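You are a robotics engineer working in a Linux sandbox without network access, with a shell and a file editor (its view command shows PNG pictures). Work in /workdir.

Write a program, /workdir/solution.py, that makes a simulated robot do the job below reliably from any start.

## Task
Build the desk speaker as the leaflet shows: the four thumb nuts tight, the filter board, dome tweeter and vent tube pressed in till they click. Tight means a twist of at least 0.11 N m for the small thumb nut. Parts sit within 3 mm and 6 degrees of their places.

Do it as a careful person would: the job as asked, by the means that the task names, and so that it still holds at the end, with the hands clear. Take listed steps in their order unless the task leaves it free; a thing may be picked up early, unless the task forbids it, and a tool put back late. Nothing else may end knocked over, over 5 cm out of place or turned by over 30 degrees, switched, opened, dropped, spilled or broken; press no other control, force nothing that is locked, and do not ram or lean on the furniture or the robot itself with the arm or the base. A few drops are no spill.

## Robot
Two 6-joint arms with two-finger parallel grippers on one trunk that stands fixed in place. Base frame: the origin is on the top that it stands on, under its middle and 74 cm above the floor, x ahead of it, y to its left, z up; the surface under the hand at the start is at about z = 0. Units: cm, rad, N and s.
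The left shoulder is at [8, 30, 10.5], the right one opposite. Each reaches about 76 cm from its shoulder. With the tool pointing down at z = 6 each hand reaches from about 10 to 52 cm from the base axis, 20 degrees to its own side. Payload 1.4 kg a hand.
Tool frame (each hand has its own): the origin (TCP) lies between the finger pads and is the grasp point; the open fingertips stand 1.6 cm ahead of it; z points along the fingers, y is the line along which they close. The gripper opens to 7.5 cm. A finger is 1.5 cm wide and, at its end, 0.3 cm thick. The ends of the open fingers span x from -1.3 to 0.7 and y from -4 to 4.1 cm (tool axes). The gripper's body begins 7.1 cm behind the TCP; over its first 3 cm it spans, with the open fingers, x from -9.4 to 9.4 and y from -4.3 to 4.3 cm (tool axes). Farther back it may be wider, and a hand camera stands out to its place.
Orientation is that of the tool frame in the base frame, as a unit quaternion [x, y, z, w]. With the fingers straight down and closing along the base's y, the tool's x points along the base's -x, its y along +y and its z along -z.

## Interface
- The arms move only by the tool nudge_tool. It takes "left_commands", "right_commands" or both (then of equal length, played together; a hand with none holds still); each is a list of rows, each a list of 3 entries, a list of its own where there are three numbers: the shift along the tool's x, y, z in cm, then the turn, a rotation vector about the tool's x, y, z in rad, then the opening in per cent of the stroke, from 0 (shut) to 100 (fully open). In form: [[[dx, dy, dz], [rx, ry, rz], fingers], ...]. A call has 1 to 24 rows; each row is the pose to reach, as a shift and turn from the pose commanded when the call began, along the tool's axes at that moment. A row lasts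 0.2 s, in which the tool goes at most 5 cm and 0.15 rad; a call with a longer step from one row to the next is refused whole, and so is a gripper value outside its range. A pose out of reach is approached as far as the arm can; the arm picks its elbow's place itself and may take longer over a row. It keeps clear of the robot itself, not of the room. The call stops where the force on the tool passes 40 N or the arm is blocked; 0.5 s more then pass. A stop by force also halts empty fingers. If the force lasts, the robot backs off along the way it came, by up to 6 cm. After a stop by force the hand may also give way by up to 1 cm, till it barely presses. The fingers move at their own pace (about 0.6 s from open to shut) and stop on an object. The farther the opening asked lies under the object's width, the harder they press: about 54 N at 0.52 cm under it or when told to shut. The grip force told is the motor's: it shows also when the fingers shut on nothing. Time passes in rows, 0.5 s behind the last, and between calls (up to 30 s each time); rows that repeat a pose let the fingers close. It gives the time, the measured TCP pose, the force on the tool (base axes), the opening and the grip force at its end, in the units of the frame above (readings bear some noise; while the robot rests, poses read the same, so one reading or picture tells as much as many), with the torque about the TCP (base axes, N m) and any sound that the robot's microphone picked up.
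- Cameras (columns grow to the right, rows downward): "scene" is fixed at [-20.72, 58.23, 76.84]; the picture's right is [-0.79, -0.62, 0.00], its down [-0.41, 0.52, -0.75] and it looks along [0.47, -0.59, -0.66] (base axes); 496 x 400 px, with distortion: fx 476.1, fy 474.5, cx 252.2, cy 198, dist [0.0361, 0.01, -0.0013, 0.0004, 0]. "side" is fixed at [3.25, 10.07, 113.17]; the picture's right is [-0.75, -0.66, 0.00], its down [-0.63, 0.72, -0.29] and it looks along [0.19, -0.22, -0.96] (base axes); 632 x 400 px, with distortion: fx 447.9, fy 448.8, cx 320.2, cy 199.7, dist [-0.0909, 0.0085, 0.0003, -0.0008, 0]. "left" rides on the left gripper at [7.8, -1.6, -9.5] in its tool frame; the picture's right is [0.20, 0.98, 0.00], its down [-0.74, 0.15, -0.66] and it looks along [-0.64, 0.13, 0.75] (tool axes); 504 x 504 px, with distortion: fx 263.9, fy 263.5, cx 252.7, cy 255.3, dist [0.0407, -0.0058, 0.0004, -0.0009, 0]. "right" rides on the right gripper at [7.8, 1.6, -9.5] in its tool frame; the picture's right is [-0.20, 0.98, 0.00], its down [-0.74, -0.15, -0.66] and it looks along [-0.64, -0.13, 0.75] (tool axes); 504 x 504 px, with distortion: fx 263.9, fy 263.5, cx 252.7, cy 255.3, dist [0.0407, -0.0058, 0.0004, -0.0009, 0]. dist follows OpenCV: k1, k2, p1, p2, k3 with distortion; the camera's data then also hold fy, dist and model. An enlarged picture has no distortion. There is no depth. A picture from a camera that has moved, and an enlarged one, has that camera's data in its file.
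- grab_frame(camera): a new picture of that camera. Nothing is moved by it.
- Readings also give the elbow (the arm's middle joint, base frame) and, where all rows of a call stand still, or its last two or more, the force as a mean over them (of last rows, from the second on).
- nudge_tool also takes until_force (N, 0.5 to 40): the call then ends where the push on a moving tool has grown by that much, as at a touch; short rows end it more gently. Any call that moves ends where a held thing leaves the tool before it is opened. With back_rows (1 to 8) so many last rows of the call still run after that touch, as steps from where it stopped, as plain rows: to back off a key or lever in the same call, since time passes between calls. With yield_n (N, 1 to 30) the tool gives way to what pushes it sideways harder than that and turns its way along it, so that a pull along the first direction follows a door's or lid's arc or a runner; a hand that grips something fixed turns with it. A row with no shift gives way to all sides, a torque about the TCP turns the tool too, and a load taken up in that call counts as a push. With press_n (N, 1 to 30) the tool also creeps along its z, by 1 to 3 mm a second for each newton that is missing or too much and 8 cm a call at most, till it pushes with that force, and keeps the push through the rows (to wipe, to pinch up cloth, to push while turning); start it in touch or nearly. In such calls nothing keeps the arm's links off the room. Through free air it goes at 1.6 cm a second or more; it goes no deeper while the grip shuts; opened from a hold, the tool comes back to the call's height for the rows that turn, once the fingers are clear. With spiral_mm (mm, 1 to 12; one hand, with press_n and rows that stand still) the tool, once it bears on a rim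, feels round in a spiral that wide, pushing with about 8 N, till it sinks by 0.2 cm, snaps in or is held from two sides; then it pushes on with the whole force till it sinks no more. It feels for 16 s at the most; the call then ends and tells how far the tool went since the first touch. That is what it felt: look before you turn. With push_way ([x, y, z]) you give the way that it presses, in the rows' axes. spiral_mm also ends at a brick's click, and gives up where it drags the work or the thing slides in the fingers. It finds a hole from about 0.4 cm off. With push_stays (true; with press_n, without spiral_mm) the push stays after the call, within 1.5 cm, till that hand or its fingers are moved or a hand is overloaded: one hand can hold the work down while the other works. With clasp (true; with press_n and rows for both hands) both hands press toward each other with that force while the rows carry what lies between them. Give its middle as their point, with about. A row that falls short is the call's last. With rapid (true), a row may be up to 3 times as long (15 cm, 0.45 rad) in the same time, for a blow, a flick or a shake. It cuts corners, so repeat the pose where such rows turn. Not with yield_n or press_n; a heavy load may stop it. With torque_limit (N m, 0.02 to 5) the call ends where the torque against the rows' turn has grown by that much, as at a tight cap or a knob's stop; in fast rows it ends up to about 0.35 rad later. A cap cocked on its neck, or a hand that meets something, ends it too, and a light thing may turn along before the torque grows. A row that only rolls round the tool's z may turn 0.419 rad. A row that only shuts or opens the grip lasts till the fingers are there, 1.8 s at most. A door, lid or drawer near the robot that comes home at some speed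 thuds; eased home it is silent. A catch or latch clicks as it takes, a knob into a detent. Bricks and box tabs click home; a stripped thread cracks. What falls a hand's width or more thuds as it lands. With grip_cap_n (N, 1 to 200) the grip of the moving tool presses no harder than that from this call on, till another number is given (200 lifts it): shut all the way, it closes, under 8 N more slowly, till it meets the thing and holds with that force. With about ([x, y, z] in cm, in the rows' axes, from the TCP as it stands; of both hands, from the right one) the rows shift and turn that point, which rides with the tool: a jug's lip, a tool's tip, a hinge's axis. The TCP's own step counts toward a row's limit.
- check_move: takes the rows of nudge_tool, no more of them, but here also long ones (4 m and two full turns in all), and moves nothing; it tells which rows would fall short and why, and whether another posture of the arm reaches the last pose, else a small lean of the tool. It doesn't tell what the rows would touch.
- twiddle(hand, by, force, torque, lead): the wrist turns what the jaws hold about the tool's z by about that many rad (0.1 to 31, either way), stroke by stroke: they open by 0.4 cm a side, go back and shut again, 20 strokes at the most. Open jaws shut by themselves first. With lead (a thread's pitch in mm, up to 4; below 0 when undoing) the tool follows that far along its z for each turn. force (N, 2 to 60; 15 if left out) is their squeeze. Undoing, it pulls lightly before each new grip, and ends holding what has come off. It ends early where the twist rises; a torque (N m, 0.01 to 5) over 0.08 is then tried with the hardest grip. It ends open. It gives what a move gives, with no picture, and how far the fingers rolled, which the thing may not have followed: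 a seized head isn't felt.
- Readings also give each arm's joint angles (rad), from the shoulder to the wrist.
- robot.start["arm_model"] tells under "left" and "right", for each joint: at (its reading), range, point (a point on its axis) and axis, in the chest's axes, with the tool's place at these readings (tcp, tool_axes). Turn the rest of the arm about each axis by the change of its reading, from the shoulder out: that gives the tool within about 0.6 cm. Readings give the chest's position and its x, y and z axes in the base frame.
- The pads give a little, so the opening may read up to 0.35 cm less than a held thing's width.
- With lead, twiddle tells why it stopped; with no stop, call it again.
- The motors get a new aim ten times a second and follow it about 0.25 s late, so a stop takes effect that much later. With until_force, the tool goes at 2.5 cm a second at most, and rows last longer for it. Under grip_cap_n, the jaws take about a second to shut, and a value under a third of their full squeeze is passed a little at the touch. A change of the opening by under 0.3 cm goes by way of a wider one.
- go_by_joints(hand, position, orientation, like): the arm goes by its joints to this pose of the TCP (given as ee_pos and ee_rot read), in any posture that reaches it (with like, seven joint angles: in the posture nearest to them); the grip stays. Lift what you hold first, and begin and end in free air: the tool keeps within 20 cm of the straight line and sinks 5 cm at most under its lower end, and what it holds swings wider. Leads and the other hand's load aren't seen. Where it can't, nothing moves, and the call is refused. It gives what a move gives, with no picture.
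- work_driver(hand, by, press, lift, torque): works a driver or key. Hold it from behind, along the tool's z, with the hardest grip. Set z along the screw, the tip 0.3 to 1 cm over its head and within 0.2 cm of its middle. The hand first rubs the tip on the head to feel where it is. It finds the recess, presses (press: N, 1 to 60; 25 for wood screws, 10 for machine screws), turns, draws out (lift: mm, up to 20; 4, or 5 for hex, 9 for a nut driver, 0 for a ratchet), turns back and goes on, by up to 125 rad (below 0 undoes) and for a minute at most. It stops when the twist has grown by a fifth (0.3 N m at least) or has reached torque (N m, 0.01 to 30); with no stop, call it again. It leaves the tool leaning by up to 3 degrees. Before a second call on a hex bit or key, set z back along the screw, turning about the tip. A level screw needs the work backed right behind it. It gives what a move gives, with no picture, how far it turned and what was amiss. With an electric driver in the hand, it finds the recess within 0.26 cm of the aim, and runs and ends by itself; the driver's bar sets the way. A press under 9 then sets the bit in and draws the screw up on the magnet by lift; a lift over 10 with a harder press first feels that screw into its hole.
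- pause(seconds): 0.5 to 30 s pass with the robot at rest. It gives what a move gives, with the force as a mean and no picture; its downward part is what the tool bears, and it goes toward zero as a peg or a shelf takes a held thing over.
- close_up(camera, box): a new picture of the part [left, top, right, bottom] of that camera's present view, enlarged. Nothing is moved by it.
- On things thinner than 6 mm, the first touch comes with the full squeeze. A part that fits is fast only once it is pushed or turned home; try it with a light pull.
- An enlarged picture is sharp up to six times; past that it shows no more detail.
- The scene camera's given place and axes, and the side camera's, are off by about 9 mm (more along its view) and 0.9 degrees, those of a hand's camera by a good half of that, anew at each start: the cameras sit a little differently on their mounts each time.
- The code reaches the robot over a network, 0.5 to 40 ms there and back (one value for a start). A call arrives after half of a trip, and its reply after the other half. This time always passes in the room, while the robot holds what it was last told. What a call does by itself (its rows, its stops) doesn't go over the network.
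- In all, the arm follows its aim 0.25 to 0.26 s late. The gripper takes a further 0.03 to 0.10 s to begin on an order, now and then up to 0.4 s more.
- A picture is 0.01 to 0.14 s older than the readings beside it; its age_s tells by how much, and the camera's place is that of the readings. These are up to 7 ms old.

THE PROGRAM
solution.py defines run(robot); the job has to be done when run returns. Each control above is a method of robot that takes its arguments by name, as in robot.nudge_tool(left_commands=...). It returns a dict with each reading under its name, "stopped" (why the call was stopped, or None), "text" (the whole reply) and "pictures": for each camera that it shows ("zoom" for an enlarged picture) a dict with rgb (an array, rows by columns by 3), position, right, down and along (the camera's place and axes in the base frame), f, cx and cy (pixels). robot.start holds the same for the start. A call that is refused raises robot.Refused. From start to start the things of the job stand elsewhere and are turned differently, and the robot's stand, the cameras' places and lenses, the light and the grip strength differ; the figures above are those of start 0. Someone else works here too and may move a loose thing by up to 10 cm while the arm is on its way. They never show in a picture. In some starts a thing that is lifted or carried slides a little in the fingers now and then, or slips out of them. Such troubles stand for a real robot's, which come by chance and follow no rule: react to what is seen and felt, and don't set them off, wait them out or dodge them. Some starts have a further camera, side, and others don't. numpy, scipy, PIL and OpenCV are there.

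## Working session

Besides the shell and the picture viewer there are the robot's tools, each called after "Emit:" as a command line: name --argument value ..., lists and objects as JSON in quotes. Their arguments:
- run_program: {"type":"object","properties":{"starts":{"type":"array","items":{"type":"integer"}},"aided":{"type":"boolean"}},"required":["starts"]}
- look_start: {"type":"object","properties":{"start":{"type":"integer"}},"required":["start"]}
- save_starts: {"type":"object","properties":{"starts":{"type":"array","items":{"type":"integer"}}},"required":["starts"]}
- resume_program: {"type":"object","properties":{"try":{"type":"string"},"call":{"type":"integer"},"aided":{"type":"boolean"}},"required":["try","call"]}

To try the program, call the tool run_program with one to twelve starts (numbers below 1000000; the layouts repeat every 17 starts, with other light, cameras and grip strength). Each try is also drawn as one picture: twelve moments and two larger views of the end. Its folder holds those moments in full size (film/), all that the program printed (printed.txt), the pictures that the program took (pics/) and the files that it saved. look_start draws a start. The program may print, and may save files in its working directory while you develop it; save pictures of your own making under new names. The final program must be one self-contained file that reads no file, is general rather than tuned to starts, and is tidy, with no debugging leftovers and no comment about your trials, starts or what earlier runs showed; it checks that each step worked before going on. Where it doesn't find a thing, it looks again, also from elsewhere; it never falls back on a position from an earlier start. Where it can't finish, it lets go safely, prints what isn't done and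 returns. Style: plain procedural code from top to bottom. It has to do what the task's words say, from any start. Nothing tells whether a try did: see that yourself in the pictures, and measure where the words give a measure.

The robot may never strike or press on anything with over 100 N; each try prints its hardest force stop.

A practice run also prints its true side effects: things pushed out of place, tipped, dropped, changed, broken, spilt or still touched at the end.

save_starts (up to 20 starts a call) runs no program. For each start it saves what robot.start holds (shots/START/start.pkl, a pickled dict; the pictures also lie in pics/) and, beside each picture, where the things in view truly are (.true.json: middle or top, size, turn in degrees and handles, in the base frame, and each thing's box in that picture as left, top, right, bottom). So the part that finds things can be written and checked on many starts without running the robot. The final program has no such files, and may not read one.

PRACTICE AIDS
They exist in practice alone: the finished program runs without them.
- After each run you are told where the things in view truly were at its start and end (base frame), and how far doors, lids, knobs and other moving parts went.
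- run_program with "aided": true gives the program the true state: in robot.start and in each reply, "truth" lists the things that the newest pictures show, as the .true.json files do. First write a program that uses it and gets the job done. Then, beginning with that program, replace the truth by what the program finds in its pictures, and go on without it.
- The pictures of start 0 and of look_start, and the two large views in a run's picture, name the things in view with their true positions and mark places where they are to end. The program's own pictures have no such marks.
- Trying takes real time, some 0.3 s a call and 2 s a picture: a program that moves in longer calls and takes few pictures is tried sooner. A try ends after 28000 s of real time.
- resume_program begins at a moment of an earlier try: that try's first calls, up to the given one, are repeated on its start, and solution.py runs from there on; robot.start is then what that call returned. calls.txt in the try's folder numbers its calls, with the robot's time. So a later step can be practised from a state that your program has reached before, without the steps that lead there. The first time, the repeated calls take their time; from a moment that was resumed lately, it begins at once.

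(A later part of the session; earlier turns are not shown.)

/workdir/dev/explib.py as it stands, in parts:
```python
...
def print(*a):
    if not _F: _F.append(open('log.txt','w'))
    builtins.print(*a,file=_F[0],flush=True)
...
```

```bash
cd /workdir; cp /tmp/final_022_ok.py solution.py; grep -n "FOUND\|PLAN\|guard\|CHECK\|FAILED\|^\[[0-9]*\] end\|scan\|tile" runs/023_start230/log.txt | cut -c1-230 | head -90; ls runs/023_start230 | head -30; echo; cut -c1-110 runs/022_start230/calls.txt | head -110
```

```text
38:[2] FOUND holder [16.43 -2.6   0.  ] yaw -135 
44:[3] FOUND cabinet [25.16 19.4   0.  ] yaw 142 err [ 6.16 -1.    0.  ] tilt 0
48:[3] FOUND baffle [67.01 21.09  0.81] yaw -33 err [-0.08 -1.67 -0.39] tilt 0
50:[3] FOUND driver [34.74 33.48  0.  ] yaw 0 err [-0.16 -1.42 -0.14] tilt 0
75:[19] scan left
99:[20] FOUND board [34.26 10.22 -0.  ] yaw -48 err [ 0.06 -0.88 -0.  ] tilt 0
105:[21] scan left
111:[22] FOUND tweeter [58.59 38.78 -0.  ] yaw -0 err [-0.11 -1.02 -0.05] tilt 0
117:[23] scan left
132:[26] scan right
143:[27] FOUND tube [42.68 -0.41 -0.  ] yaw -1 err [ 0.18 -0.31 -0.05] tilt 0
145:[27] FOUND nut [35.42 -7.59 -0.  ] yaw -0 err [ 0.12 -0.29 -0.  ] tilt 0
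147:[27] FOUND dowel [29.25 -5.94 -0.  ] yaw -0 err [ 0.15 -0.24 -0.  ] tilt 0
154:[28] scan right
167:[29] FOUND dowel [26.94 12.73 -0.  ] yaw 0 err [ 0.34 -0.47 -0.  ] tilt 0
173:[30] scan right
204:[36] FOUND cabinet [17.94 21.8   0.  ] yaw -128 err [-1.06  1.41  0.  ] tilt 0
223:[36] FOUND holder [16.54 -2.54  0.  ] yaw -135 
225:[36] FOUND driver [34.28 36.85  0.  ] yaw -0 err [-0.62  1.95 -0.14] tilt 0
233:[37] FOUND baffle [66.65 23.36  0.9 ] yaw -33 err [-0.44  0.58 -0.3 ] tilt 0
259:[53] scan left
283:[55] scan left
309:[57] scan left
330:[58] FOUND board [34.23 11.58 -0.  ] yaw -48 err [ 0.03  0.48 -0.  ] tilt 0
332:[58] FOUND nut [ 28.26 -15.     0.  ] yaw 0 err [0.26 0.3  0.  ] tilt 0
334:[58] FOUND nut [35.39 -6.79 -0.  ] yaw -0 err [ 0.09  0.51 -0.  ] tilt 0
336:[58] FOUND dowel [29.34 -5.27 -0.  ] yaw 0 err [ 0.24  0.43 -0.  ] tilt 0
338:[58] FOUND dowel [26.79 13.63 -0.  ] yaw -0 err [ 0.19  0.43 -0.  ] tilt 0
346:[60] scan right
359:[61] FOUND tube [42.57  0.35 -0.  ] yaw -0 err [ 0.07  0.45 -0.05] tilt 0
364:[62] scan right
381:[64] scan right
414:[69] tile side 415.5335404169809 [ 21.  -27.    0.5]
421:[70] FOUND ring [  2.63 -15.94   0.  ] yaw -0 err [0.23 0.16 0.  ] tilt 0
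428:[70] FOUND nut [ 19.79 -21.53  -0.  ] yaw -0 err [ 0.29  0.17 -0.  ] tilt 0
430:[70] FOUND nut [ 18.23 -25.83  -0.  ] yaw 0 err [ 0.23  0.17 -0.  ] tilt 0
432:[70] FOUND dowel [ 15.45 -14.68   0.  ] yaw 0 err [0.25 0.22 0.  ] tilt 0
433:[70] tile side 272.5025167854543 [72.  28.   0.5]
436:[71] FOUND tweeter [58.86 40.22  0.  ] yaw -0 err [ 0.16  0.42 -0.05] tilt 0
443:[71] tile scene 248.46551603568057 [-2.  -6.   0.5]
453:[72] tile side 131.43570974398455 [ 6.  42.   0.5]
455:[73] tile scene 97.18808151625156 [67.  51.   0.5]
459:[74] tile side 90.90826132199268 [-12.  -28.    0.5]
465:[75] FOUND dowel [ 6.71 -3.13 -0.  ] yaw 0 err [ 0.21  0.27 -0.  ] tilt 0
466:[75] CHECKPOINT step 0 call 75 cpu 60 wall 205
477:[77] PLAN board ('left', 0, 0, 0, False, 0.71) 
497:[91] PLAN board ('left', 0, 16, 0, True, 1.26) 
537:[115] end cabinet loose [19.18 20.65 -0.07] err [ 0.18  0.26 -0.07] tilt 0
538:[115] end baffle loose [67.33 23.01  1.14] err [ 0.23  0.22 -0.06] tilt 0
539:[115] end holder loose [17.53 -3.63  0.02] 
540:[115] end driver loose [35.11 35.12  0.11] err [ 0.21  0.23 -0.03] tilt 0
541:[115] end brace loose [17.49 -3.67  0.6 ] err [ 0.21  0.26 -0.05] tilt 0
542:[115] end ring loose [  2.61 -15.85   0.01] err [0.21 0.25 0.01] tilt 0
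543:[115] end tweeter loose [58.86 40.07 -0.03] err [ 0.16  0.27 -0.08] tilt 0
544:[115] end tube loose [42.62  0.2  -0.01] err [ 0.12  0.3  -0.06] tilt 0
545:[115] end board fitted [15.36 15.77  1.15] err [ 0.26  0.28 -0.05] tilt 0
546:[115] end nut loose [ 28.19 -15.06   0.  ] err [0.19 0.24 0.  ] tilt 0
547:[115] end nut loose [35.42 -7.03 -0.01] err [ 0.12  0.27 -0.01] tilt 0
548:[115] end nut loose [ 19.73 -21.48   0.01] err [0.23 0.23 0.01] tilt 0
549:[115] end nut loose [ 18.16 -25.77  -0.  ] err [ 0.16  0.23 -0.  ] tilt 0
550:[115] end dowel loose [29.32 -5.42 -0.01] err [ 0.22  0.28 -0.01] tilt 0
551:[115] end dowel loose [26.84 13.46 -0.  ] err [ 0.24  0.26 -0.  ] tilt 0
552:[115] end dowel loose [ 15.4  -14.64  -0.01] err [ 0.2   0.26 -0.01] tilt 0
553:[115] end dowel loose [ 6.74 -3.14 -0.  ] err [ 0.24  0.26 -0.  ] tilt 0
calls.pkl
calls.txt
ck0.pkl
f041.jpg
f042.jpg
f043.jpg
f044.jpg
f045.jpg
f047.jpg
f048.jpg
f049.jpg
film
film.png
fits.pkl
log.txt
pics
printed.txt
solution.py

1 1.0 s pause
2 1.1 s grab_frame
3 7.2 s grab_frame
4 9.0 s grab_frame
5 9.5 s grab_frame
6 11.4 s nudge_tool
7 13.7 s nudge_tool
8 14.6 s nudge_tool
9 14.6 s close_up
10 17.3 s nudge_tool
11 17.3 s close_up
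12 20.1 s nudge_tool
13 22.5 s nudge_tool
14 23.4 s nudge_tool
15 23.4 s close_up
16 25.9 s nudge_tool
17 25.9 s close_up
18 28.5 s nudge_tool
19 31.2 s nudge_tool
20 31.2 s grab_frame
21 36.6 s nudge_tool
22 36.7 s grab_frame
23 42.1 s nudge_tool
24 42.1 s grab_frame
25 48.0 s nudge_tool
26 50.0 s nudge_tool
27 50.0 s grab_frame
28 55.4 s nudge_tool
29 55.4 s grab_frame
30 60.0 s nudge_tool
31 60.0 s grab_frame
32 64.5 s nudge_tool
33 64.5 s grab_frame
34 65.9 s grab_frame
35 68.0 s close_up
36 69.5 s close_up
37 71.1 s close_up
38 72.3 s close_up
39 73.4 s close_up
40 74.5 s close_up
41 76.2 s close_up
42 81.2 s nudge_tool
43 85.3 s nudge_tool
44 85.3 s grab_frame
45 87.0 s close_up
46 88.4 s close_up
47 97.0 s nudge_tool
48 100.2 s nudge_tool
49 100.2 s grab_frame
50 101.8 s close_up
51 108.2 s nudge_tool
52 113.0 s nudge_tool
53 113.0 s grab_frame
54 114.3 s close_up
55 114.5 s grab_frame
56 115.7 s grab_frame
57 118.0 s close_up
58 119.6 s close_up
59 121.3 s close_up
60 122.4 s close_up
61 123.7 s close_up
62 157.8 s nudge_tool
63 157.8 s grab_frame
64 162.3 s nudge_tool
65 164.8 s nudge_tool
66 164.9 s grab_frame
67 196.2 s nudge_tool
68 199.1 s nudge_tool
69 199.1 s grab_frame
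70 203.3 s nudge_tool
71 205.5 s nudge_tool
72 205.5 s grab_frame
73 235.5 s close_up
74 236.7 s close_up
75 238.1 s close_up
76 239.3 s close_up
77 240.2 s close_up
78 241.6 s close_up
79 246.0 s nudge_tool
80 246.0 s grab_frame
81 248.0 s close_up
82 251.6 s nudge_tool
83 251.6 s grab_frame
84 257.2 s nudge_tool
85 260.0 s nudge_tool
86 260.0 s grab_frame
87 261.6 s close_up
88 266.2 s nudge_tool
89 269.8 s nudge_tool
90 269.8 s grab_frame
91 271.4 s close_up
92 275.0 s nudge_tool
93 275.0 s grab_frame
94 282.0 s nudge_tool
95 282.0 s grab_frame
96 283.7 s close_up
97 285.6 s nudge_tool
```

```bash
cd /workdir; cat src/5see.py | sed -n 1,369p
```

```text
# ---------------------------------------------------------------- looking at things and finding them

PARTS = ["cabinet", "baffle", "holder", "driver", "brace", "ring", "tweeter", "tube", "board"] + ["nut"] * 4 + ["dowel"] * 4
LANDMARKS = ("cabinet", "baffle", "holder", "driver")
# The colour that gives a thing away: its name, the size of the patch and how high that lies.
MARKS = {"cabinet": ("oak", 12, 4), "baffle": ("oak", 11, 2), "holder": ("pale", 8, 1.8), "driver": ("yellow", 5, 4), "brace": ("ply", 4, 1),
         "ring": ("grey", 4, 2), "tweeter": ("black", 4, 2.3), "tube": ("slate", 3, 3), "board": ("blue", 1.8, 2), "nut": ("brass", 1.5, 1),
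         "dowel": ("walnut", 0.8, 1.5)}
# How often a thing looks the same in one turn about its z; 0 for round things.
SYMMETRY = {"cabinet": 1, "baffle": 1, "holder": 1, "driver": 4, "brace": 2, "board": 1, "ring": 0, "tweeter": 0, "tube": 0, "nut": 0, "dowel": 0}
# Parts that can topple, and how they lie then.
LYING = {"dowel": pose(ry(np.pi / 2), (-1.5, 0, 0.39)), "nut": pose(ry(np.pi / 2), (-0.96, 0, 0.886)), "tube": pose(ry(1.433), (-2.2, 0, 1.486))}
GRID_X, GRID_Y = np.arange(-25.0, 100), np.arange(-85.0, 100)
CELLS = np.stack(np.meshgrid(GRID_X, GRID_Y, [0.0], indexing="ij"), -1).reshape(-1, 3)


def unfound(kind):
    return dict(kind=kind, shape=SHAPES[kind], state="missing", failed=[], cramped=False, astray=W["begun"])


def known(*states):
    return [thing for thing in W["things"] if thing["state"] in (states or ("loose", "held", "fitted"))]


def loose(kind):
    return [thing for thing in known("loose") if thing["kind"] == kind]


def one(kind):
    return next(thing for thing in W["things"] if thing["kind"] == kind)


def work():
    """The piece of the speaker that shows best from above."""
    return one("baffle") if one("baffle")["state"] == "fitted" else one("cabinet")


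def limbs(hand):
    return list(zip(LIMBS, true_chain(hand, W[hand]["q"])[0][[0, 2, 3, 4, 5]]))


def scene_of(view, skip=None):
    back = inv(where(view["camera"]))
    bodies = [(SHAPES["mat"], np.eye(4)), (MAST, np.eye(4))] + limbs("left") + limbs("right")
    bodies += [(thing["shape"], where(thing)) for thing in [W["left"], W["right"]] + known() if thing is not skip]
    return [(body, back @ T) for body, T in bodies]


def mat_pixels(camera, image, weight):
    """The pixels that show the mat: they have the commonest greenish hue in the camera's pictures, however warm or cool its cast."""
    hues, edges = image[..., 1:] - np.float32(COLOURS["mat"][0][1:]), np.linspace(-0.355, 0.355, 72)
    camera["hues"] += weight * np.histogram2d(*hues[::3, ::3].reshape(-1, 2).T, [edges, edges])[0]
    casts = np.stack(np.meshgrid(*[edges[1:] - 0.005] * 2, indexing="ij"), -1).reshape(-1, 2)
    odds = np.exp(-(casts @ (1, 1) / 0.14) ** 2 - (casts @ (1, -1) / 0.4) ** 2) * (np.abs(casts @ (1, 1)) < 0.2)
    found = casts[np.argmax((cv2.GaussianBlur(camera["hues"], (0, 0), 1.5).ravel() + 2) * odds)]
    return image[np.abs(hues - found).max(2) < 0.1]


def develop(name, picture):
    """Takes out a picture's distortion and colour cast; the green mat is the reference."""
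    camera, rgb = W["cameras"][name], picture["rgb"]
    focal, centre = np.array([picture["f"], picture.get("fy", picture["f"])]), np.array([picture["cx"], picture["cy"]])
    if picture.get("dist") is not None:
        K = np.array([[focal[0], 0, centre[0]], [0, focal[1], centre[1]], [0, 0, 1]])
        maps = cv2.initUndistortRectifyMap(K, np.array(picture["dist"], float), None, K, rgb.shape[1::-1], cv2.CV_32FC1)
        rgb = cv2.remap(rgb, *maps, cv2.INTER_LINEAR, borderMode=cv2.BORDER_REPLICATE)
    smooth = cv2.GaussianBlur(rgb.astype(np.float32), (0, 0), 0.7)
    image, breadth = tones(smooth), min(1, 264 / focal[0]) ** 2
    green = mat_pixels(camera, image, breadth)
    weight = len(green) / image[..., 0].size * breadth
    if len(green) > 200:
        camera["balance"] += (np.median(green, 0) - COLOURS["mat"][0] - camera["balance"]) * weight / (weight + camera["trust"])
        camera["trust"] = min(1.0, camera["trust"] + weight)
    return dict(camera=camera, smooth=smooth, image=(image - camera["balance"]).astype(np.float32), balance=camera["balance"].copy(),
                pic=DEV["pics"],  #DEV
                focal=focal, centre=centre, size=np.array(rgb.shape[1::-1]), maps={})


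def snap(name, points=None):
    """A new picture from a camera, enlarged round these points of the base frame if there are any."""
    if points is None:
        return develop(name, call("grab_frame", camera=name)["pictures"][name])
    camera = W["cameras"][name]
    uv, size = project(camera, apply(inv(where(camera)), points)), camera["size"]
    half = np.clip(np.ptp(uv, axis=0).max() / 2 + 12, 45, size.min() / 2 - 1)
    middle = np.clip((uv.min(0) + uv.max(0)) / 2, half, size - half - 1)
    return develop(name, call("close_up", camera=name, box=np.r_[middle - half, middle + half].tolist())["pictures"]["zoom"])


def around(thing, margin):
    """Corners of a box round a thing."""
    points = apply(where(thing), thing["shape"]["points"])
    return np.stack(np.meshgrid(*np.c_[points.min(0) - margin, points.max(0) + margin]), -1).reshape(-1, 3)


def bolt_turn(view, T, others):
    """How far the driver is turned from a pose, by the light that comes through its four bolt holes; None if they don't show."""
    angles = np.radians(np.arange(45, 405, 0.25))
    points = apply(T, np.c_[4.7 * np.cos(angles), 4.7 * np.sin(angles), np.full(len(angles), 3.82)])
    uv = project(view, points)
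    depth, _, which = cast([(SHAPES["driver"], T)] + others, rays_of(view, uv))
    clear = minimum_filter1d((which == 0) & (depth > points[:, 2] - 0.6) & in_view(view, uv, 3), 21, mode="wrap")
    ring = lookup(view["image"], uv[None])[0]
    light = (ring - median_filter(ring, (101, 1), mode="wrap")) * (1, 2, 2)
    light = np.where(light[:, 0] > -0.03, np.minimum(np.linalg.norm(light, axis=1), 0.35), 0) * clear
    folded = gaussian_filter1d(light.reshape(4, -1).sum(0), 5, mode="wrap")
    peak = folded.argmax()
    folded = np.roll(folded, 180 - peak) - np.median(folded)
    note("bolts", peak / 4, folded[180], np.delete(folded, np.s_[150:211]).max(), view["focal"][0] / points[0, 2])  #DEV
    if view["focal"][0] < 7 * points[0, 2] or folded[180] < max(0.15, 1.5 * np.delete(folded, np.s_[150:211]).max()):
        return None
    offset = np.average(np.arange(-20, 21), weights=np.maximum(folded[160:201] - 0.3 * folded[180], 0))
    return np.radians(((peak + offset) / 4 + 45) % 90 - 45)


def best_fit(view, thing, others, T, cov, enough, gate):
    """Share of the edges found, pose, information and share of right colours of the best fit near a pose."""
    body, best = thing["shape"], (0, T, None, 0)
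    blur = blur_of(view, body, T, cov)
    for attempt in range(3 if blur > 4 else 2):
        start = search(view, body, T, 2 * cov, others) if blur > 4 or attempt else T
        fitted, information, share = refine(view, body, start, T, cov, others)
        change, colours = untwist(inv(T) @ fitted), agreement(view, body, fitted, others)[2]
        if change @ np.linalg.solve(cov, change) < gate and colours > 0.5 and share > best[0]:
            best = share, fitted, information, colours
        if best[0] > enough + 0.15 * (blur > 8):
            break
    note_fit(view, thing, T, best, blur, cov, others)  #DEV
    return best


def accept(view, thing, fit, others):
    _, T, information, _ = fit
    turn = bolt_turn(view, T, others) if thing["kind"] == "driver" else None
    if turn is not None:
        note("bolt turn", np.degrees(turn))  #DEV
        loosen(thing, [0, 0, 0, 0, 0, abs(turn) if abs(turn) > 0.025 else 0])
        T, information = T @ at(0, 0, 0, turn), information + np.diag([0, 0, 0, 0, 0, 0.006 ** -2])
    fuse(view["camera"], thing, T, information)


def resting(T, sideways, yaw, height=0.02, lean=0.002):
    """Covariance, in a thing's own axes, of a thing that rests on the bench."""
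    A = adjoint(pose(T[:3, :3].T))
    return A @ np.diag(np.square([sideways, sideways, height, lean, lean, yaw])) @ A.T


def sight(view, thing, least=0.4, shifts=(0,)):
    """Fits a thing where it is expected, or shifted by about so many cm.

    True if it is there, False if it plainly isn't, None if the picture can't tell."""
    others, (T, _, cov) = scene_of(view, thing), relative(view["camera"], thing)
    part, pixels, match, behind = agreement(view, thing["shape"], T, others)
    if pixels < 40 or part < 0.25 and pixels < 5000:
        return None
    for shift in shifts if part > 0.5 or pixels > 12000 else shifts[:1]:
        slack, far = resting(where(thing), shift, min(0.3, 0.15 * shift), 0, 0), shift > 0.5
        fit = best_fit(view, thing, others, T, cov + slack, least + 0.1 + 0.1 * far, 20 if far else 45)
        if fit[0] > least + 0.12 * far and fit[3] > 0.75 * far:
            if shift:
                loosen(one("cabinet") if thing["state"] == "fitted" else thing, slack)
            if far and np.linalg.norm(fit[1][:3, 3] - T[:3, 3]) > 1.2:
                note("MOVED", thing["kind"], untwist(inv(T) @ fit[1]))  #DEV
                W["disturbed"] = True
            accept(view, thing, fit, others)
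            return True
    return False if match < 0.35 and behind > 0.45 and part > 0.6 and pixels > 80 else None


def ways_to_rest(thing):
    """A thing stands upright, unless it has gone astray during the job; then it may have toppled."""
    standing = at(0, 0, {"baffle": 0.8, "brace": 0.6}.get(thing["kind"], 0))
    return [standing, LYING[thing["kind"]]] if thing["astray"] and thing["kind"] in LYING else [standing]


def unexplained(view):
    """Mask of the pixels in which nothing known stands before the bench."""
    columns, rows = (np.arange(1.5, n, 4) for n in view["size"])
    which = cast(scene_of(view), rays_of(view, np.stack(np.meshgrid(columns, rows), -1).reshape(-1, 2)))[2]
    return cv2.resize((which == 0).reshape(len(rows), -1).astype(np.float32), tuple(view["size"].tolist()))


def spots_of(view, kind, free):
    """Places on the bench where the picture shows a patch of the thing's colour."""
    colour, size, height = MARKS[kind]
    step, camera = size / 4, where(view["camera"])
    grid = np.stack(np.meshgrid(np.arange(-18, 92, step), np.arange(-75, 90, step), [height], indexing="ij"), -1)[:, :, 0]
    seen = apply(inv(camera), grid)
    uv = project(view, seen)
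    sharp = (seen[..., 2] > 4) & (view["focal"][0] * size > (4 if size < 2 else 14) * seen[..., 2]) & (camera[2, 3] > 0.25 * seen[..., 2])
    patch = np.minimum(1, 3 * lookup(colour_map(view, colour) * (colour_map(view, "mat") < 0.15) * free, uv)) * sharp
    mat = cv2.blur(lookup(colour_map(view, "mat"), uv), (13, 13))
    score, spots = (cv2.blur(patch, (4, 4)) - 0.8 * cv2.blur(patch, (13, 13))) * (mat > 0.08), []
    while len(spots) < 6 and score.max() > 0.22:
        i, j = np.unravel_index(score.argmax(), score.shape)
        spots.append(grid[i, j])
        score[np.linalg.norm(grid - grid[i, j], axis=2) < max(1.1 * size, 2.5)] = 0
    return spots


def discover(view, thing, spot):
    """Tries whether a missing thing lies at a spot, in each way and turn."""
    kind, body, others = thing["kind"], thing["shape"], scene_of(view)
    back, size, trials = inv(where(view["camera"])), MARKS[kind][1], []
    propped = (0.6, 0.05) if kind == "baffle" else ()
    steps = np.linspace(-1, 1, 15) * max(0.6 * size, 1.6)
    shifts = np.stack(np.meshgrid(steps, steps, [0.0]), -1).reshape(-1, 3)
    reach = max(2, min(0.6, body["radius"] / 6) * view["focal"][0] / apply(back, spot)[2])
    for rest in ways_to_rest(thing):
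        folds, turns = 1 if rest[2, 2] < 0.99 else 0 if body["turned"] else SYMMETRY[kind], []
        for yaw in np.arange(0, 2 * np.pi / folds - 0.01, np.pi / 10) if folds else [0]:
            T = at(spot[0], spot[1], 0, yaw) @ rest
            scores = colour_scores(view, body, back @ T, others, np.c_[shifts @ T[:3, :3], 0 * shifts], reach)
            turns.append((scores.max(), at(*shifts[scores.argmax()]) @ T))
        trials += sorted(turns, key=lambda turn: -turn[0])[:3]
    best = (0, None, None)
    for _, T in trials:
        put(thing, None, T, resting(T, max(0.1 * size, 0.35), 0.15, *propped))
        expected, _, cov = relative(view["camera"], thing)
        start = search(view, body, expected, resting(T, max(0.1 * size, 0.35), 0.15, *propped) + 0.05 * cov, others)
        fitted, information, share = refine(view, body, start, expected, cov, others)
        part, pixels, match, _ = agreement(view, body, fitted, others)
        note("try", view["camera"]["name"], kind, T[:2, 3], f"share {share:.2f} part {part:.2f} px {pixels:.0f} match {match:.2f}")  #DEV
        change = untwist(inv(expected) @ fitted)
        share -= 0.05 * (T[2, 2] < 0.5)
        if part > 0.55 and pixels > 50 and match > (0.6 if kind == "dowel" else 0.7) and share > best[0] and change @ np.linalg.solve(cov, change) < 30:
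            best = share, fitted, information
    if best[0] < (0.58 if kind == "dowel" else 0.5):
        return False
    T = inv(back) @ best[1]
    rest = max(ways_to_rest(thing), key=lambda way: way[2, :3] @ T[2, :3])
    T = upright(T @ inv(rest), 0) @ rest
    middle = apply(T, body["middle"]) + [(0.6 * a, 0.6 * b, 0) for a, b in CORNERS]
    if kind not in LANDMARKS and np.median(distances(middle, [(other["shape"], where(other)) for other in known()], 1.0, False)) < 0:
        return False
    for other in known():
        if other["kind"] == kind and np.linalg.norm(where(other)[:3, 3] - T[:3, 3]) < 1 + 3 * doubt(view["camera"], other):
            return False
    put(thing, None, T, resting(T, 6, 0.5, *propped))
    fuse(view["camera"], thing, *refine(view, body, best[1], *relative(view["camera"], thing)[::2], others)[:2])
    thing.update(state="loose", lead=0.0)
    note_found(thing)  #DEV
    if kind == "holder" and one("brace")["state"] == "missing":
        thing["shape"], one("brace")["state"] = SHAPES["empty holder"], "loose"
        put(one("brace"), thing, at(0, 0, 0.6), [0.06, 0.4, 0.05, 0.003, 0.02, 0.01])
    return True


def lose(thing):
    note("lost", thing["kind"], where(thing)[:3, 3])  #DEV
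    W["unseen"] = np.maximum(W["unseen"], np.where(np.linalg.norm(CELLS - where(thing)[:3, 3], axis=1) < 14, 6, 0.3))
    thing.update(state="missing", astray=W["begun"])


def doubt(viewer, thing):
    """By how many cm a thing may be off, as seen from a camera or hand."""
    return np.sqrt(np.trace(relative(viewer, thing)[2][:3, :3]))


def check_ends(view, thing):
    """Weighs a thing's pose against the one turned end for end, which looks much the same from afar."""
    others, T, cov = scene_of(view, thing), relative(view["camera"], thing)[0], np.diag(np.square([0.15] * 3 + [0.02] * 3))
    as_it_is, turned = (refine(view, thing["shape"], P, P, cov, others)[2] for P in (T, T @ at(0, 0, 0, np.pi)))
    thing["lead"] += as_it_is - turned
    if thing["lead"] < -0.1:
        note("FLIP", thing["kind"], thing["lead"])  #DEV
        T, thing["lead"] = where(thing) @ at(0, 0, 0, np.pi), -thing["lead"]
        put(thing, None, T, resting(T, 0.5, 0.03, *((0.3, 0.03) if thing["kind"] == "baffle" else ())))
        sight(view, thing)


def observe(view, kinds=PARTS):
    """Checks the loose things in a picture, looks for the missing ones and notes what it shows of the bench."""
    for thing in [work() if thing["kind"] == "cabinet" else thing for thing in known("loose") if thing["kind"] in kinds]:
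        unsure, big = doubt(view["camera"], thing), thing["kind"] in LANDMARKS
        seen = sight(view, thing, 0.45, (0, 4) if big else (0,)) if unsure < 0.7 * thing["shape"]["radius"] else None
        if seen and thing["kind"] in ("cabinet", "baffle") and thing["lead"] < 0.5 and not (thing is work() and known("fitted")):
            check_ends(view, thing)
        if seen is False and unsure < 1:
            W["disturbed"] |= big
            if thing is not work() or not known("fitted"):
                lose(thing)
    free, back = unexplained(view), inv(where(view["camera"]))
    for kind in dict.fromkeys(thing["kind"] for thing in known("missing") if thing["kind"] in kinds):
        if kind == "brace" and one("holder")["state"] == "missing":
            continue
        for spot in spots_of(view, kind, free):
            thing = next((thing for thing in known("missing") if thing["kind"] == kind), None)
            if thing and lookup(free, project(view, apply(back, spot))[None, None]) > 0.3 and discover(view, thing, spot):
                free = unexplained(view)
    note_bench(view, free)
    if kinds is PARTS:
        seen = apply(back, CELLS)
        scale = view["focal"][0] / np.linalg.norm(seen, axis=1) * (seen[:, 2] > 1) * in_view(view, project(view, seen), 0)
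        mat, _, bench = masks_at(view, seen).T
        W["unseen"] *= 1 - np.interp(scale, (2, 6), (0, 1)) * np.where(bench, np.where(mat, 0.9, 0.45), 0.04)


def note_bench(view, free):
    """Marks where a picture shows the mat and where something white, as the wall and the leaflet are, and maps the bench anew."""
    image, camera = view["image"], dict(view["camera"])
    white = ((image[..., 0] > 0.15) & (np.abs(image[..., 1]) < 0.09) & (np.abs(image[..., 2]) < 0.13)).astype(np.float32)
    mat = (cv2.blur((colour_map(view, "mat") > 0.08).astype(np.float32), (5, 5)) > 0.85).astype(np.float32)
    view["masks"] = np.dstack([mat, cv2.blur(white, (15, 15)) > 0.4, free > 0.9]).astype(np.uint8)
    if camera["name"] in HANDS:
        camera["on"] = dict(hand=camera["name"], q=camera["on"]["q"])
    if view["focal"][0] < 1.1 * camera["focal"]:
        earlier = [k for k, kept in enumerate(W["views"]) if kept["camera"]["name"] == camera["name"]]
        if len(earlier) > (13 if camera["name"] in HANDS else 2):
            del W["views"][earlier[-1]]
        W["views"].append(dict(camera=camera, masks=view["masks"], focal=view["focal"], centre=view["centre"]))
        map_bench()


def masks_at(view, seen):
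    return lookup(view["masks"], project(view, seen)[None])[0] * (seen[:, 2:] > 1)


def find_leaflet(white, bare):
    """Pose of the leaflet's stand, whose footprint juts out from the wall; None if the map shows none."""
    offsets, best = np.stack(np.meshgrid(*[np.arange(-30, 31)] * 2, [0], indexing="ij"), -1)[:, :, 0], (1.1, None)
    for yaw in np.radians(np.arange(-105, 106, 3)):
        depth, across, _ = np.moveaxis(offsets @ rz(yaw), -1, 0)
        zones = [(np.abs(depth - middle) <= deep) & (np.abs(across - side) <= wide)
                 for middle, deep, side, wide in ((4.5, 4, 0, 21.5), (-1.5, 2, 0, 21.5), (5.5, 5, 24, 2.5), (5.5, 5, -24, 2.5))]
        inside, before, left, right = (cv2.filter2D(np.float32(white) - bare, -1, zone / zone.sum(), borderType=cv2.BORDER_CONSTANT) for zone in zones)
        score = (inside - before / 2 - (left + right) / 4) * (inside > 0.7) * (before < -0.3) * (np.maximum(left, right) < 0.4) * (left + right < -0.5)
        if score.max() > best[0]:
            best = score.max(), at(*CELLS[score.argmax()], yaw)
    note("leaflet", best[0], best[1] is not None and (best[1][:2, 3], np.degrees(untwist(best[1])[5])))  #DEV
    return best[1]


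def wall_or_bench(white, bare):
    """The cells of the bench and those behind its longest white edge; white beyond the other edges is the floor."""
    if bare.sum() < 500:
        return np.ones(len(CELLS), bool)
    beyond = CELLS[:, :2] @ np.array([rz(yaw)[:2, 0] for yaw in np.radians(np.arange(0, 360, 4))]).T
    beyond -= np.percentile(beyond[bare], 99.5, axis=0)
    length = np.sum(beyond[white & (beyond.max(1) < 12)] > 0, 0)
    return (beyond.max(1) < 0) | np.any(beyond[:, length >= 0.75 * length.max()] > -2, 1)


def map_bench():
    """Works out which cells are bare mat, and how high the white obstacles can be."""
    votes, height = np.zeros((len(CELLS), 3)), np.full(len(CELLS), 45.0)
    for view in W["views"]:
        back = inv(where(view["camera"]))
        masks = masks_at(view, apply(back, CELLS))
        votes += masks * masks[:, 2:]
        for z in (2, 4, 7, 10, 14, 18, 24, 30):
            height = np.where(masks_at(view, apply(back, CELLS + (0, 0, z)))[:, 0], np.minimum(height, z), height)
    grid = (len(GRID_X), len(GRID_Y))
    W["bare"] = (votes[:, 0] > 0.3 * votes[:, 2]) | W["vacated"]
    white = ((votes[:, 1] > 0.45 * votes[:, 2]) & ~W["bare"]).astype(np.uint8).reshape(grid)
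    white = cv2.morphologyEx(cv2.morphologyEx(white, cv2.MORPH_OPEN, np.ones((3, 3))), cv2.MORPH_CLOSE, np.ones((15, 15)))
    white = white * wall_or_bench(white.ravel() > 0, W["bare"]).reshape(grid)
    leaflet = find_leaflet(white, W["bare"].reshape(grid))
    W["fixtures"] = [(MAST, np.eye(4))] + ([] if leaflet is None else [(LEAFLET, leaflet)])
    if leaflet is not None:
        white[np.all(np.abs(apply(inv(leaflet), CELLS) - (8, 0, 0)) < (11, 26, 1), 1).reshape(grid)] = 0
    tall = cv2.morphologyEx((white * (~W["bare"] * height).reshape(grid)).astype(np.float32), cv2.MORPH_OPEN, np.ones((5, 5)))
    W["tall"] = cv2.dilate(tall, np.ones((11, 11)))
    outside, inside = (cv2.distanceTransform(mask.astype(np.uint8), cv2.DIST_L2, 5) for mask in (tall < 5, tall >= 5))
    W["to tall"] = outside - inside
    W["sighted"] = votes[:, 2] > 0
    bare, other = (mask.reshape(grid).astype(np.uint8) for mask in (W["bare"], W["sighted"] & ~W["bare"]))
    empty = cv2.morphologyEx(bare, cv2.MORPH_CLOSE, np.ones((9, 9))) > cv2.morphologyEx(other, cv2.MORPH_OPEN, np.ones((2, 2)))
    W["space"] = cv2.distanceTransform(empty.astype(np.uint8), cv2.DIST_L2, 5).ravel()
```

```bash
cd /workdir; for d in runs/022_*; do f=$(ls -tr $d/pics/*.png | head -1); l=$(ls -tr $d/pics/*.png | tail -1); echo $d $(stat -c %y $d/solution.py | cut -c12-19) $(stat -c %y $f | cut -c12-19) $(stat -c %y $l | cut -c12-19) $(stat -c %y $d/film.png | cut -c12-19) $(tail -1 $d/calls.txt) $(ls $d/pics/*.png | wc -l); done; for d in runs/021_* runs/020_*; do echo $d $(tail -1 $d/log.txt); done; sed -n 30,60p runs/023_start230/log.txt | cut -c1-200; grep -n "cabinet" runs/023_start230/log.txt | head -30 | cut -c1-200; ls runs/022_start230/pics | head -12; nproc; ls dev
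```

```text
runs/022_start221 00:31:57 00:00:00 00:00:00 00:00:00 565 1027.6 s nudge_tool 185
runs/022_start222 00:30:49 00:00:00 00:00:00 00:00:00 610 1167.2 s nudge_tool 198
runs/022_start223 00:30:52 00:00:00 00:00:00 00:00:00 791 1377.8 s nudge_tool 220
runs/022_start224 00:31:20 00:00:00 00:00:00 00:00:00 748 1084.2 s nudge_tool 180
runs/022_start225 00:30:47 00:00:00 00:00:00 00:00:00 535 1031.2 s nudge_tool 189
runs/022_start227 00:31:59 00:00:00 00:00:00 00:00:00 543 1045.9 s nudge_tool 194
runs/022_start228 00:30:48 00:00:00 00:00:00 00:00:00 608 1083.9 s nudge_tool 190
runs/022_start230 00:31:23 00:00:00 00:00:00 00:00:00 97 285.6 s nudge_tool 61
runs/022_start232 00:31:21 00:00:00 00:00:00 00:00:00 541 1035.4 s nudge_tool 187
runs/022_start233 00:31:25 00:00:00 00:00:00 00:00:00 625 1169.2 s nudge_tool 199
runs/022_start234 00:32:02 00:00:00 00:00:00 00:00:00 748 1452.9 s nudge_tool 232
runs/022_start236 00:32:02 00:00:00 00:00:00 00:00:00 636 1098.4 s nudge_tool 187
runs/021_start140 [546] rss 201 cpu 118.942236414 pics 188 wall 1937.863382101059
runs/021_start141 [579] rss 201 cpu 118.942495192 pics 190 wall 2024.5272619724274
runs/021_start144 [568] rss 196 cpu 120.708539025 pics 188 wall 1928.090163230896
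runs/021_start146 [649] rss 203 cpu 138.842161901 pics 206 wall 2216.7283544540405
runs/021_start150 [647] rss 202 cpu 118.383939984 pics 190 wall 1843.700828075409
runs/021_start152 [664] rss 199 cpu 119.994399426 pics 198 wall 2115.5901577472687
runs/021_start159 [571] rss 199 cpu 132.740799273 pics 194 wall 1936.212666273117
runs/021_start162 [833] rss 202 cpu 127.417831835 pics 192 wall 2179.877086162567
runs/021_start170 [589] rss 201 cpu 106.958696231 pics 183 wall 1919.2502572536469
runs/021_start171 [1147] rss 202 cpu 377.023213413 pics 456 wall 3600.216493368149
runs/021_start189 [409] rss 200 cpu 141.62723774 pics 147 wall 1162.1295502185822
runs/021_start217 [709] rss 200 cpu 172.026899797 pics 222 wall 2323.4585921764374
runs/020_start143 [507] rss 202 cpu 114.195740553 pics 178 wall 1864.587542772293
runs/020_start145 [780] rss 211 cpu 213.124168864 pics 219 wall 2373.6112706661224
runs/020_start147 [532] rss 200 cpu 122.841273856 pics 183 wall 1881.3515856266022
runs/020_start149 [701] rss 206 cpu 204.603432975 pics 218 wall 2457.704732656479
runs/020_start151 [496] rss 202 cpu 137.649280742 pics 177 wall 1925.7975234985352
runs/020_start153 [502] rss 200 cpu 112.916894026 pics 176 wall 1832.3758199214935
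runs/020_start154 [529] rss 202 cpu 117.739341521 pics 175 wall 1960.684368133545
runs/020_start155 [736] rss 199 cpu 202.791204295 pics 228 wall 2432.755646467209
runs/020_start166 [711] rss 201 cpu 205.906550125 pics 236 wall 2267.1527202129364
runs/020_start172 [739] rss 202 cpu 191.215171234 pics 219 wall 2410.6302211284637
runs/020_start183 [716] rss 202 cpu 188.797100133 pics 226 wall 2369.825466632843
runs/020_start200 [696] rss 201 cpu 180.890339977 pics 220 wall 2316.481260061264
[2] try scene baffle [27.65 22.98] share 0.08 part 0.74 px 2938 match 0.92
[2] try scene baffle [27.65 21.09] share 0.13 part 0.67 px 2828 match 0.94
[2] try scene baffle [71.1 14.1] share 0.12 part 0.64 px 1319 match 0.42
[2] try scene baffle [71.1 14.1] share 0.14 part 0.46 px 1035 match 0.33
[2] try scene baffle [68.27 13.16] share 0.09 part 0.77 px 1738 match 0.34
[2] try scene holder [18. -5.] share 0.25 part 0.83 px 3021 match 0.92
[2] try scene holder [20.06 -2.26] share 0.88 part 0.86 px 3951 match 0.96
[2] try scene holder [15.94 -3.63] share 0.20 part 0.80 px 2840 match 0.95
[2] FOUND holder [16.43 -2.6   0.  ] yaw -135 
[2] try scene driver [41.21 -7.89] share 0.11 part 1.00 px 1393 match 0.50
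[2] leaflet 1.1 False
[3] try side cabinet [18.86 19.89] share 0.74 part 0.50 px 3571 match 1.00
[3] try side cabinet [18.86 19.89] share 0.85 part 0.50 px 3574 match 1.00
[3] try side cabinet [25.03 20.91] share 0.52 part 0.59 px 4363 match 0.82
[3] FOUND cabinet [25.16 19.4   0.  ] yaw 142 err [ 6.16 -1.    0.  ] tilt 0
[3] try side baffle [67.09 21.25] share 0.63 part 0.99 px 4521 match 1.00
[3] try side baffle [67.09 21.25] share 0.47 part 0.99 px 4525 match 0.92
[3] try side baffle [68.04 22.19] share 0.62 part 0.99 px 4514 match 1.00
[3] FOUND baffle [67.01 21.09  0.81] yaw -33 err [-0.08 -1.67 -0.39] tilt 0
[3] try side driver [34.46 33.32] share 0.99 part 1.00 px 2050 match 0.88
[3] FOUND driver [34.74 33.48  0.  ] yaw 0 err [-0.16 -1.42 -0.14] tilt 0
[3] leaflet 1.2377607 (array([44., -3.]), np.float64(-45.0))
[4] leaflet 1.3313127 (array([44., -4.]), np.float64(-42.0))
[5] leaflet 1.308283 (array([45., -4.]), np.float64(-42.0))
[5] travel left [0.   0.15 1.59 1.35 1.57 0.  ] 16
[6] nudge_tool left t=11.9 rows 4  at [34.19 29.9  13.88] lag [-0.19  0.1   0.12] F [2.2, 0.0, 1.3] gap 7.5 0.2 
[7] nudge_tool left t=14.2 rows 9  at [34.13 29.94 13.79] lag [ 0.06 -0.04  0.09] F [0.7, 0.4, -1.2] gap 7.5 0.1 
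[8] nudge_tool left t=15.1 rows 2  at [34.13 29.94 13.79] lag [ 0.  0. -0.] F [-0.3, 0.0, 0.6] gap 7.5 0.0 
[9] fingers left share 0.64 [-0.44 -0.14  0.47]
[10] nudge_tool left t=17.6 rows 2  at [34.13 29.95 13.79] lag [ 0.   -0.01 -0.  ] F [0.4, -0.3, 0.6] gap 2.53 0.0 
[11] fingers left share 0.55 [-0.01  0.01 -0.01]
2:[2] try scene cabinet [15.86 17.91] share 0.20 part 0.70 px 6037 match 0.84
3:[2] try scene cabinet [14.83 17.91] share 0.20 part 0.73 px 6416 match 0.82
4:[2] try scene cabinet [15.86 18.94] share 0.15 part 0.71 px 6082 match 0.81
5:[2] try scene cabinet [10.89 -1.89] share 0.08 part 0.62 px 6869 match 0.58
6:[2] try scene cabinet [ 8.83 -1.89] share 0.09 part 0.60 px 6940 match 0.56
7:[2] try scene cabinet [13.97 -1.89] share 0.09 part 0.62 px 6339 match 0.63
8:[2] try scene cabinet [50.14 -5.91] share 0.09 part 0.95 px 5746 match 0.38
9:[2] try scene cabinet [52.2  -7.97] share 0.08 part 1.00 px 6144 match 0.45
10:[2] try scene cabinet [ 47.06 -14.14] share 0.07 part 0.97 px 5419 match 0.40
11:[2] try scene cabinet [70.2 13.2] share 0.10 part 0.62 px 2596 match 0.32
12:[2] try scene cabinet [70.2 13.2] share 0.08 part 0.63 px 2673 match 0.34
13:[2] try scene cabinet [67.11 13.2 ] share 0.06 part 0.54 px 2335 match 0.32
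14:[2] try scene cabinet [25.8  23.91] share 0.17 part 0.46 px 3477 match 0.87
15:[2] try scene cabinet [25.8  21.86] share 0.22 part 0.69 px 5262 match 0.84
16:[2] try scene cabinet [25.8  20.83] share 0.17 part 0.49 px 3623 match 0.89
41:[3] try side cabinet [18.86 19.89] share 0.74 part 0.50 px 3571 match 1.00
42:[3] try side cabinet [18.86 19.89] share 0.85 part 0.50 px 3574 match 1.00
43:[3] try side cabinet [25.03 20.91] share 0.52 part 0.59 px 4363 match 0.82
44:[3] FOUND cabinet [25.16 19.4   0.  ] yaw 142 err [ 6.16 -1.    0.  ] tilt 0
76:[20] fit left pic9 cabinet loose share 0.24 col 0.59 blur 68.7 d [ 1.27 -0.82 -0.38] [-0.2 -0.5 -2. ]
77:[20] fit left pic9 cabinet loose share 0.72 col 1.00 blur 132.0 d [10.33 -1.04 -0.12] [ 0.3 -1.  -1.8]
78:[20] MOVED cabinet [10.33 -1.04 -0.12  0.   -0.02 -0.03]
133:[27] fit right pic12 cabinet loose share 0.21 col 0.84 blur 36.9 d [ 3.21  4.65 -4.7 ] [ 6.6 -1.1  1.4]
134:[27] fit right pic12 cabinet loose share 0.18 col 0.88 blur 46.9 d [ 0.37  5.24 -3.15] [  3.9   3.9 -10.9]
155:[29] fit right pic13 cabinet loose share 0.39 col 0.91 blur 3.7 d [-0.59 -0.17 -0.38] [ 0.3  0.4 -0.6]
156:[29] fit right pic13 cabinet loose share 0.37 col 0.90 blur 26.6 d [-0.78  0.14 -0.1 ] [ 0.1  0.2 -1.5]
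174:[31] fit right pic14 cabinet loose share 0.34 col 0.89 blur 3.5 d [ 0.2  -0.33  0.3 ] [-0.3 -0.1 -0.1]
175:[31] fit right pic14 cabinet loose share 0.17 col 0.93 blur 36.3 d [-0.36  7.56  0.17] [-0.1 -0.1 -5.8]
189:[33] fit scene pic15 cabinet loose share 0.43 col 0.85 blur 1.5 d [0.34 0.18 0.14] [0.2 0.1 0. ]
190:[33] fit scene pic15 cabinet loose share 0.23 col 0.73 blur 24.0 d [-2.5   8.96 -0.08] [ 0.2 -0.1  3. ]
000_left.json
000_left.png
000_right.json
000_right.png
000_scene.json
000_scene.png
000_side.json
000_side.png
002_scene.json
002_scene.png
003_side.json
003_side.png
2
all.py
build.py
cal.pkl
data.py
devlib.py
e1.py
e2.py
e3.py
est.py
explib.py
fake.py
go.sh
kin.py
lib.py
mod.py
mont.py
sum.sh
truth.py
v
views.pkl
vis.py
```

```bash
cd /workdir; cat > /tmp/g.py <<'E'
import glob,re
import numpy as np
for f in sorted(glob.glob('runs/0*/log.txt')):
    if int(f[5:8])<12: continue
    L=open(f).read().split('\n')
    found={}
    for l in L:
        m=re.match(r'\[(\d+)\] FOUND (cabinet|baffle|holder|driver) \[\s*(\S+)\s+(\S+)\s+.*yaw (\S+)',l)
        if m and int(m[1])<130: found.setdefault(m[2],[]).append((int(m[1]),float(m[3]),float(m[4]),float(m[5])))
    for k,v in found.items():
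        if any(np.hypot(a[1]-v[-1][1],a[2]-v[-1][2])>4 for a in v): print('DIFF',f[5:18],k,v)
    for l in L:
        m=re.match(r'\[(\d+)\] try (\w+) (cabinet|baffle|holder|driver) \[\s*(\S+)\s+(\S+?)\s*\] share (\S+) part (\S+) px (\S+) match (\S+)',l)
        if m and 0.4<float(m[7])<=0.55 and float(m[6])>0.6 and float(m[9])>0.7:
            v=found.get(m[3],[(0,0,0,0)])[-1]
            print(f[5:18],l[:95],'| off %.1f'%np.hypot(float(m[4])-v[1],float(m[5])-v[2]))
E
python3 /tmp/g.py | awk '!s[$0]++' | cut -c1-170 | tail -70; cat /tmp/t18.py; sed -n '/^def begin/,/^def /p' src/6move.py src/3est.py; ls shots | tr '\n' ' '
```

```text
DIFF 013_start11/l baffle [(14, 53.35, 59.07, -0.0), (100, 47.5, 53.3, -90.0)]
DIFF 017_start90/l driver [(2, 22.79, 31.44, 0.0), (37, 21.47, 37.67, 0.0)]
DIFF 017_start98/l driver [(3, 55.88, 15.82, 0.0), (118, 54.81, 19.99, 0.0)]
DIFF 021_start189/ cabinet [(2, 49.24, 16.29, -72.0), (45, 55.49, 12.84, -73.0)]
DIFF 023_start230/ cabinet [(3, 25.16, 19.4, 142.0), (36, 17.94, 21.8, -128.0)]
023_start230/ [3] try side cabinet [18.86 19.89] share 0.74 part 0.50 px 3571 match 1.00 | off 2.1
023_start230/ [3] try side cabinet [18.86 19.89] share 0.85 part 0.50 px 3574 match 1.00 | off 2.1
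# the final file against the kinematic stand-in
import sys,shutil; sys.path.insert(0,'/tmp/fin'); 
src=open('/workdir/solution.py').read()+"\nimport time\nDEV={}\n"
import os; os.makedirs('/tmp/fin',exist_ok=True); open('/tmp/fin/lib.py','w').write(src)
open('/tmp/fin/fake.py','w').write(open('/workdir/dev/fake.py').read().replace("sys.path.insert(0,'/workdir/dev')",""))
import importlib; importlib.invalidate_caches()
from fake import *
import fake; print(lib.__file__)
from_ck('/workdir/runs/021_start144/ck0.pkl'); W['time']=0
lib.snap=lambda name,*a:dict(camera=W['cameras'][name])
lib.get_ready=lambda r:None
lib.run(W['robot'])
def begin(robot):
    W.clear()
    W.update(robot=robot, x=np.zeros(2 * ARM_STATES), P=np.diag(np.tile(ARM_SPREAD, 2) ** 2), rng=np.random.default_rng(0),
             working=None, begun=False, clicked=False, disturbed=False, views=[], cameras={},
             unseen=np.ones(len(CELLS)), vacated=np.zeros(len(CELLS), bool))
    for k, hand in enumerate(HANDS):
        W[hand] = dict(hand=hand, kind="gripper", states=np.arange(ARM_STATES) + k * ARM_STATES, play=np.zeros(6), opening=7.5, load=None)
        W["cameras"][hand] = dict(name=hand, on=W[hand], T=camera_mount(hand), slot=W[hand]["states"][MOUNT])
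    for name, picture in robot.start["pictures"].items():
        if name not in HANDS:
            W["cameras"][name] = dict(name=name)
            axes = np.array([picture["right"], picture["down"], picture["along"]]).T
            put(W["cameras"][name], None, twist(untwist(pose(axes, picture["position"]))), [0.6, 0.6, 1.2, 0.012, 0.012, 0.012])
        W["cameras"][name].update(balance=np.array([4.8, 0, 0]), trust=1e-4, hues=np.zeros((71, 71)), focal=picture["f"],
                                  centre=(picture["cx"], picture["cy"]), size=np.array(picture["rgb"].shape[1::-1]))
    W["things"] = [unfound(kind) for kind in PARTS]
    call("pause", seconds=0.5)
    for hand in HANDS:
        W[hand]["aimed"] = chain(hand, W[hand]["q"])[-1]
0 1 10 11 12 13 14 15 16 2 3 4 5 6 7 8 9 
```

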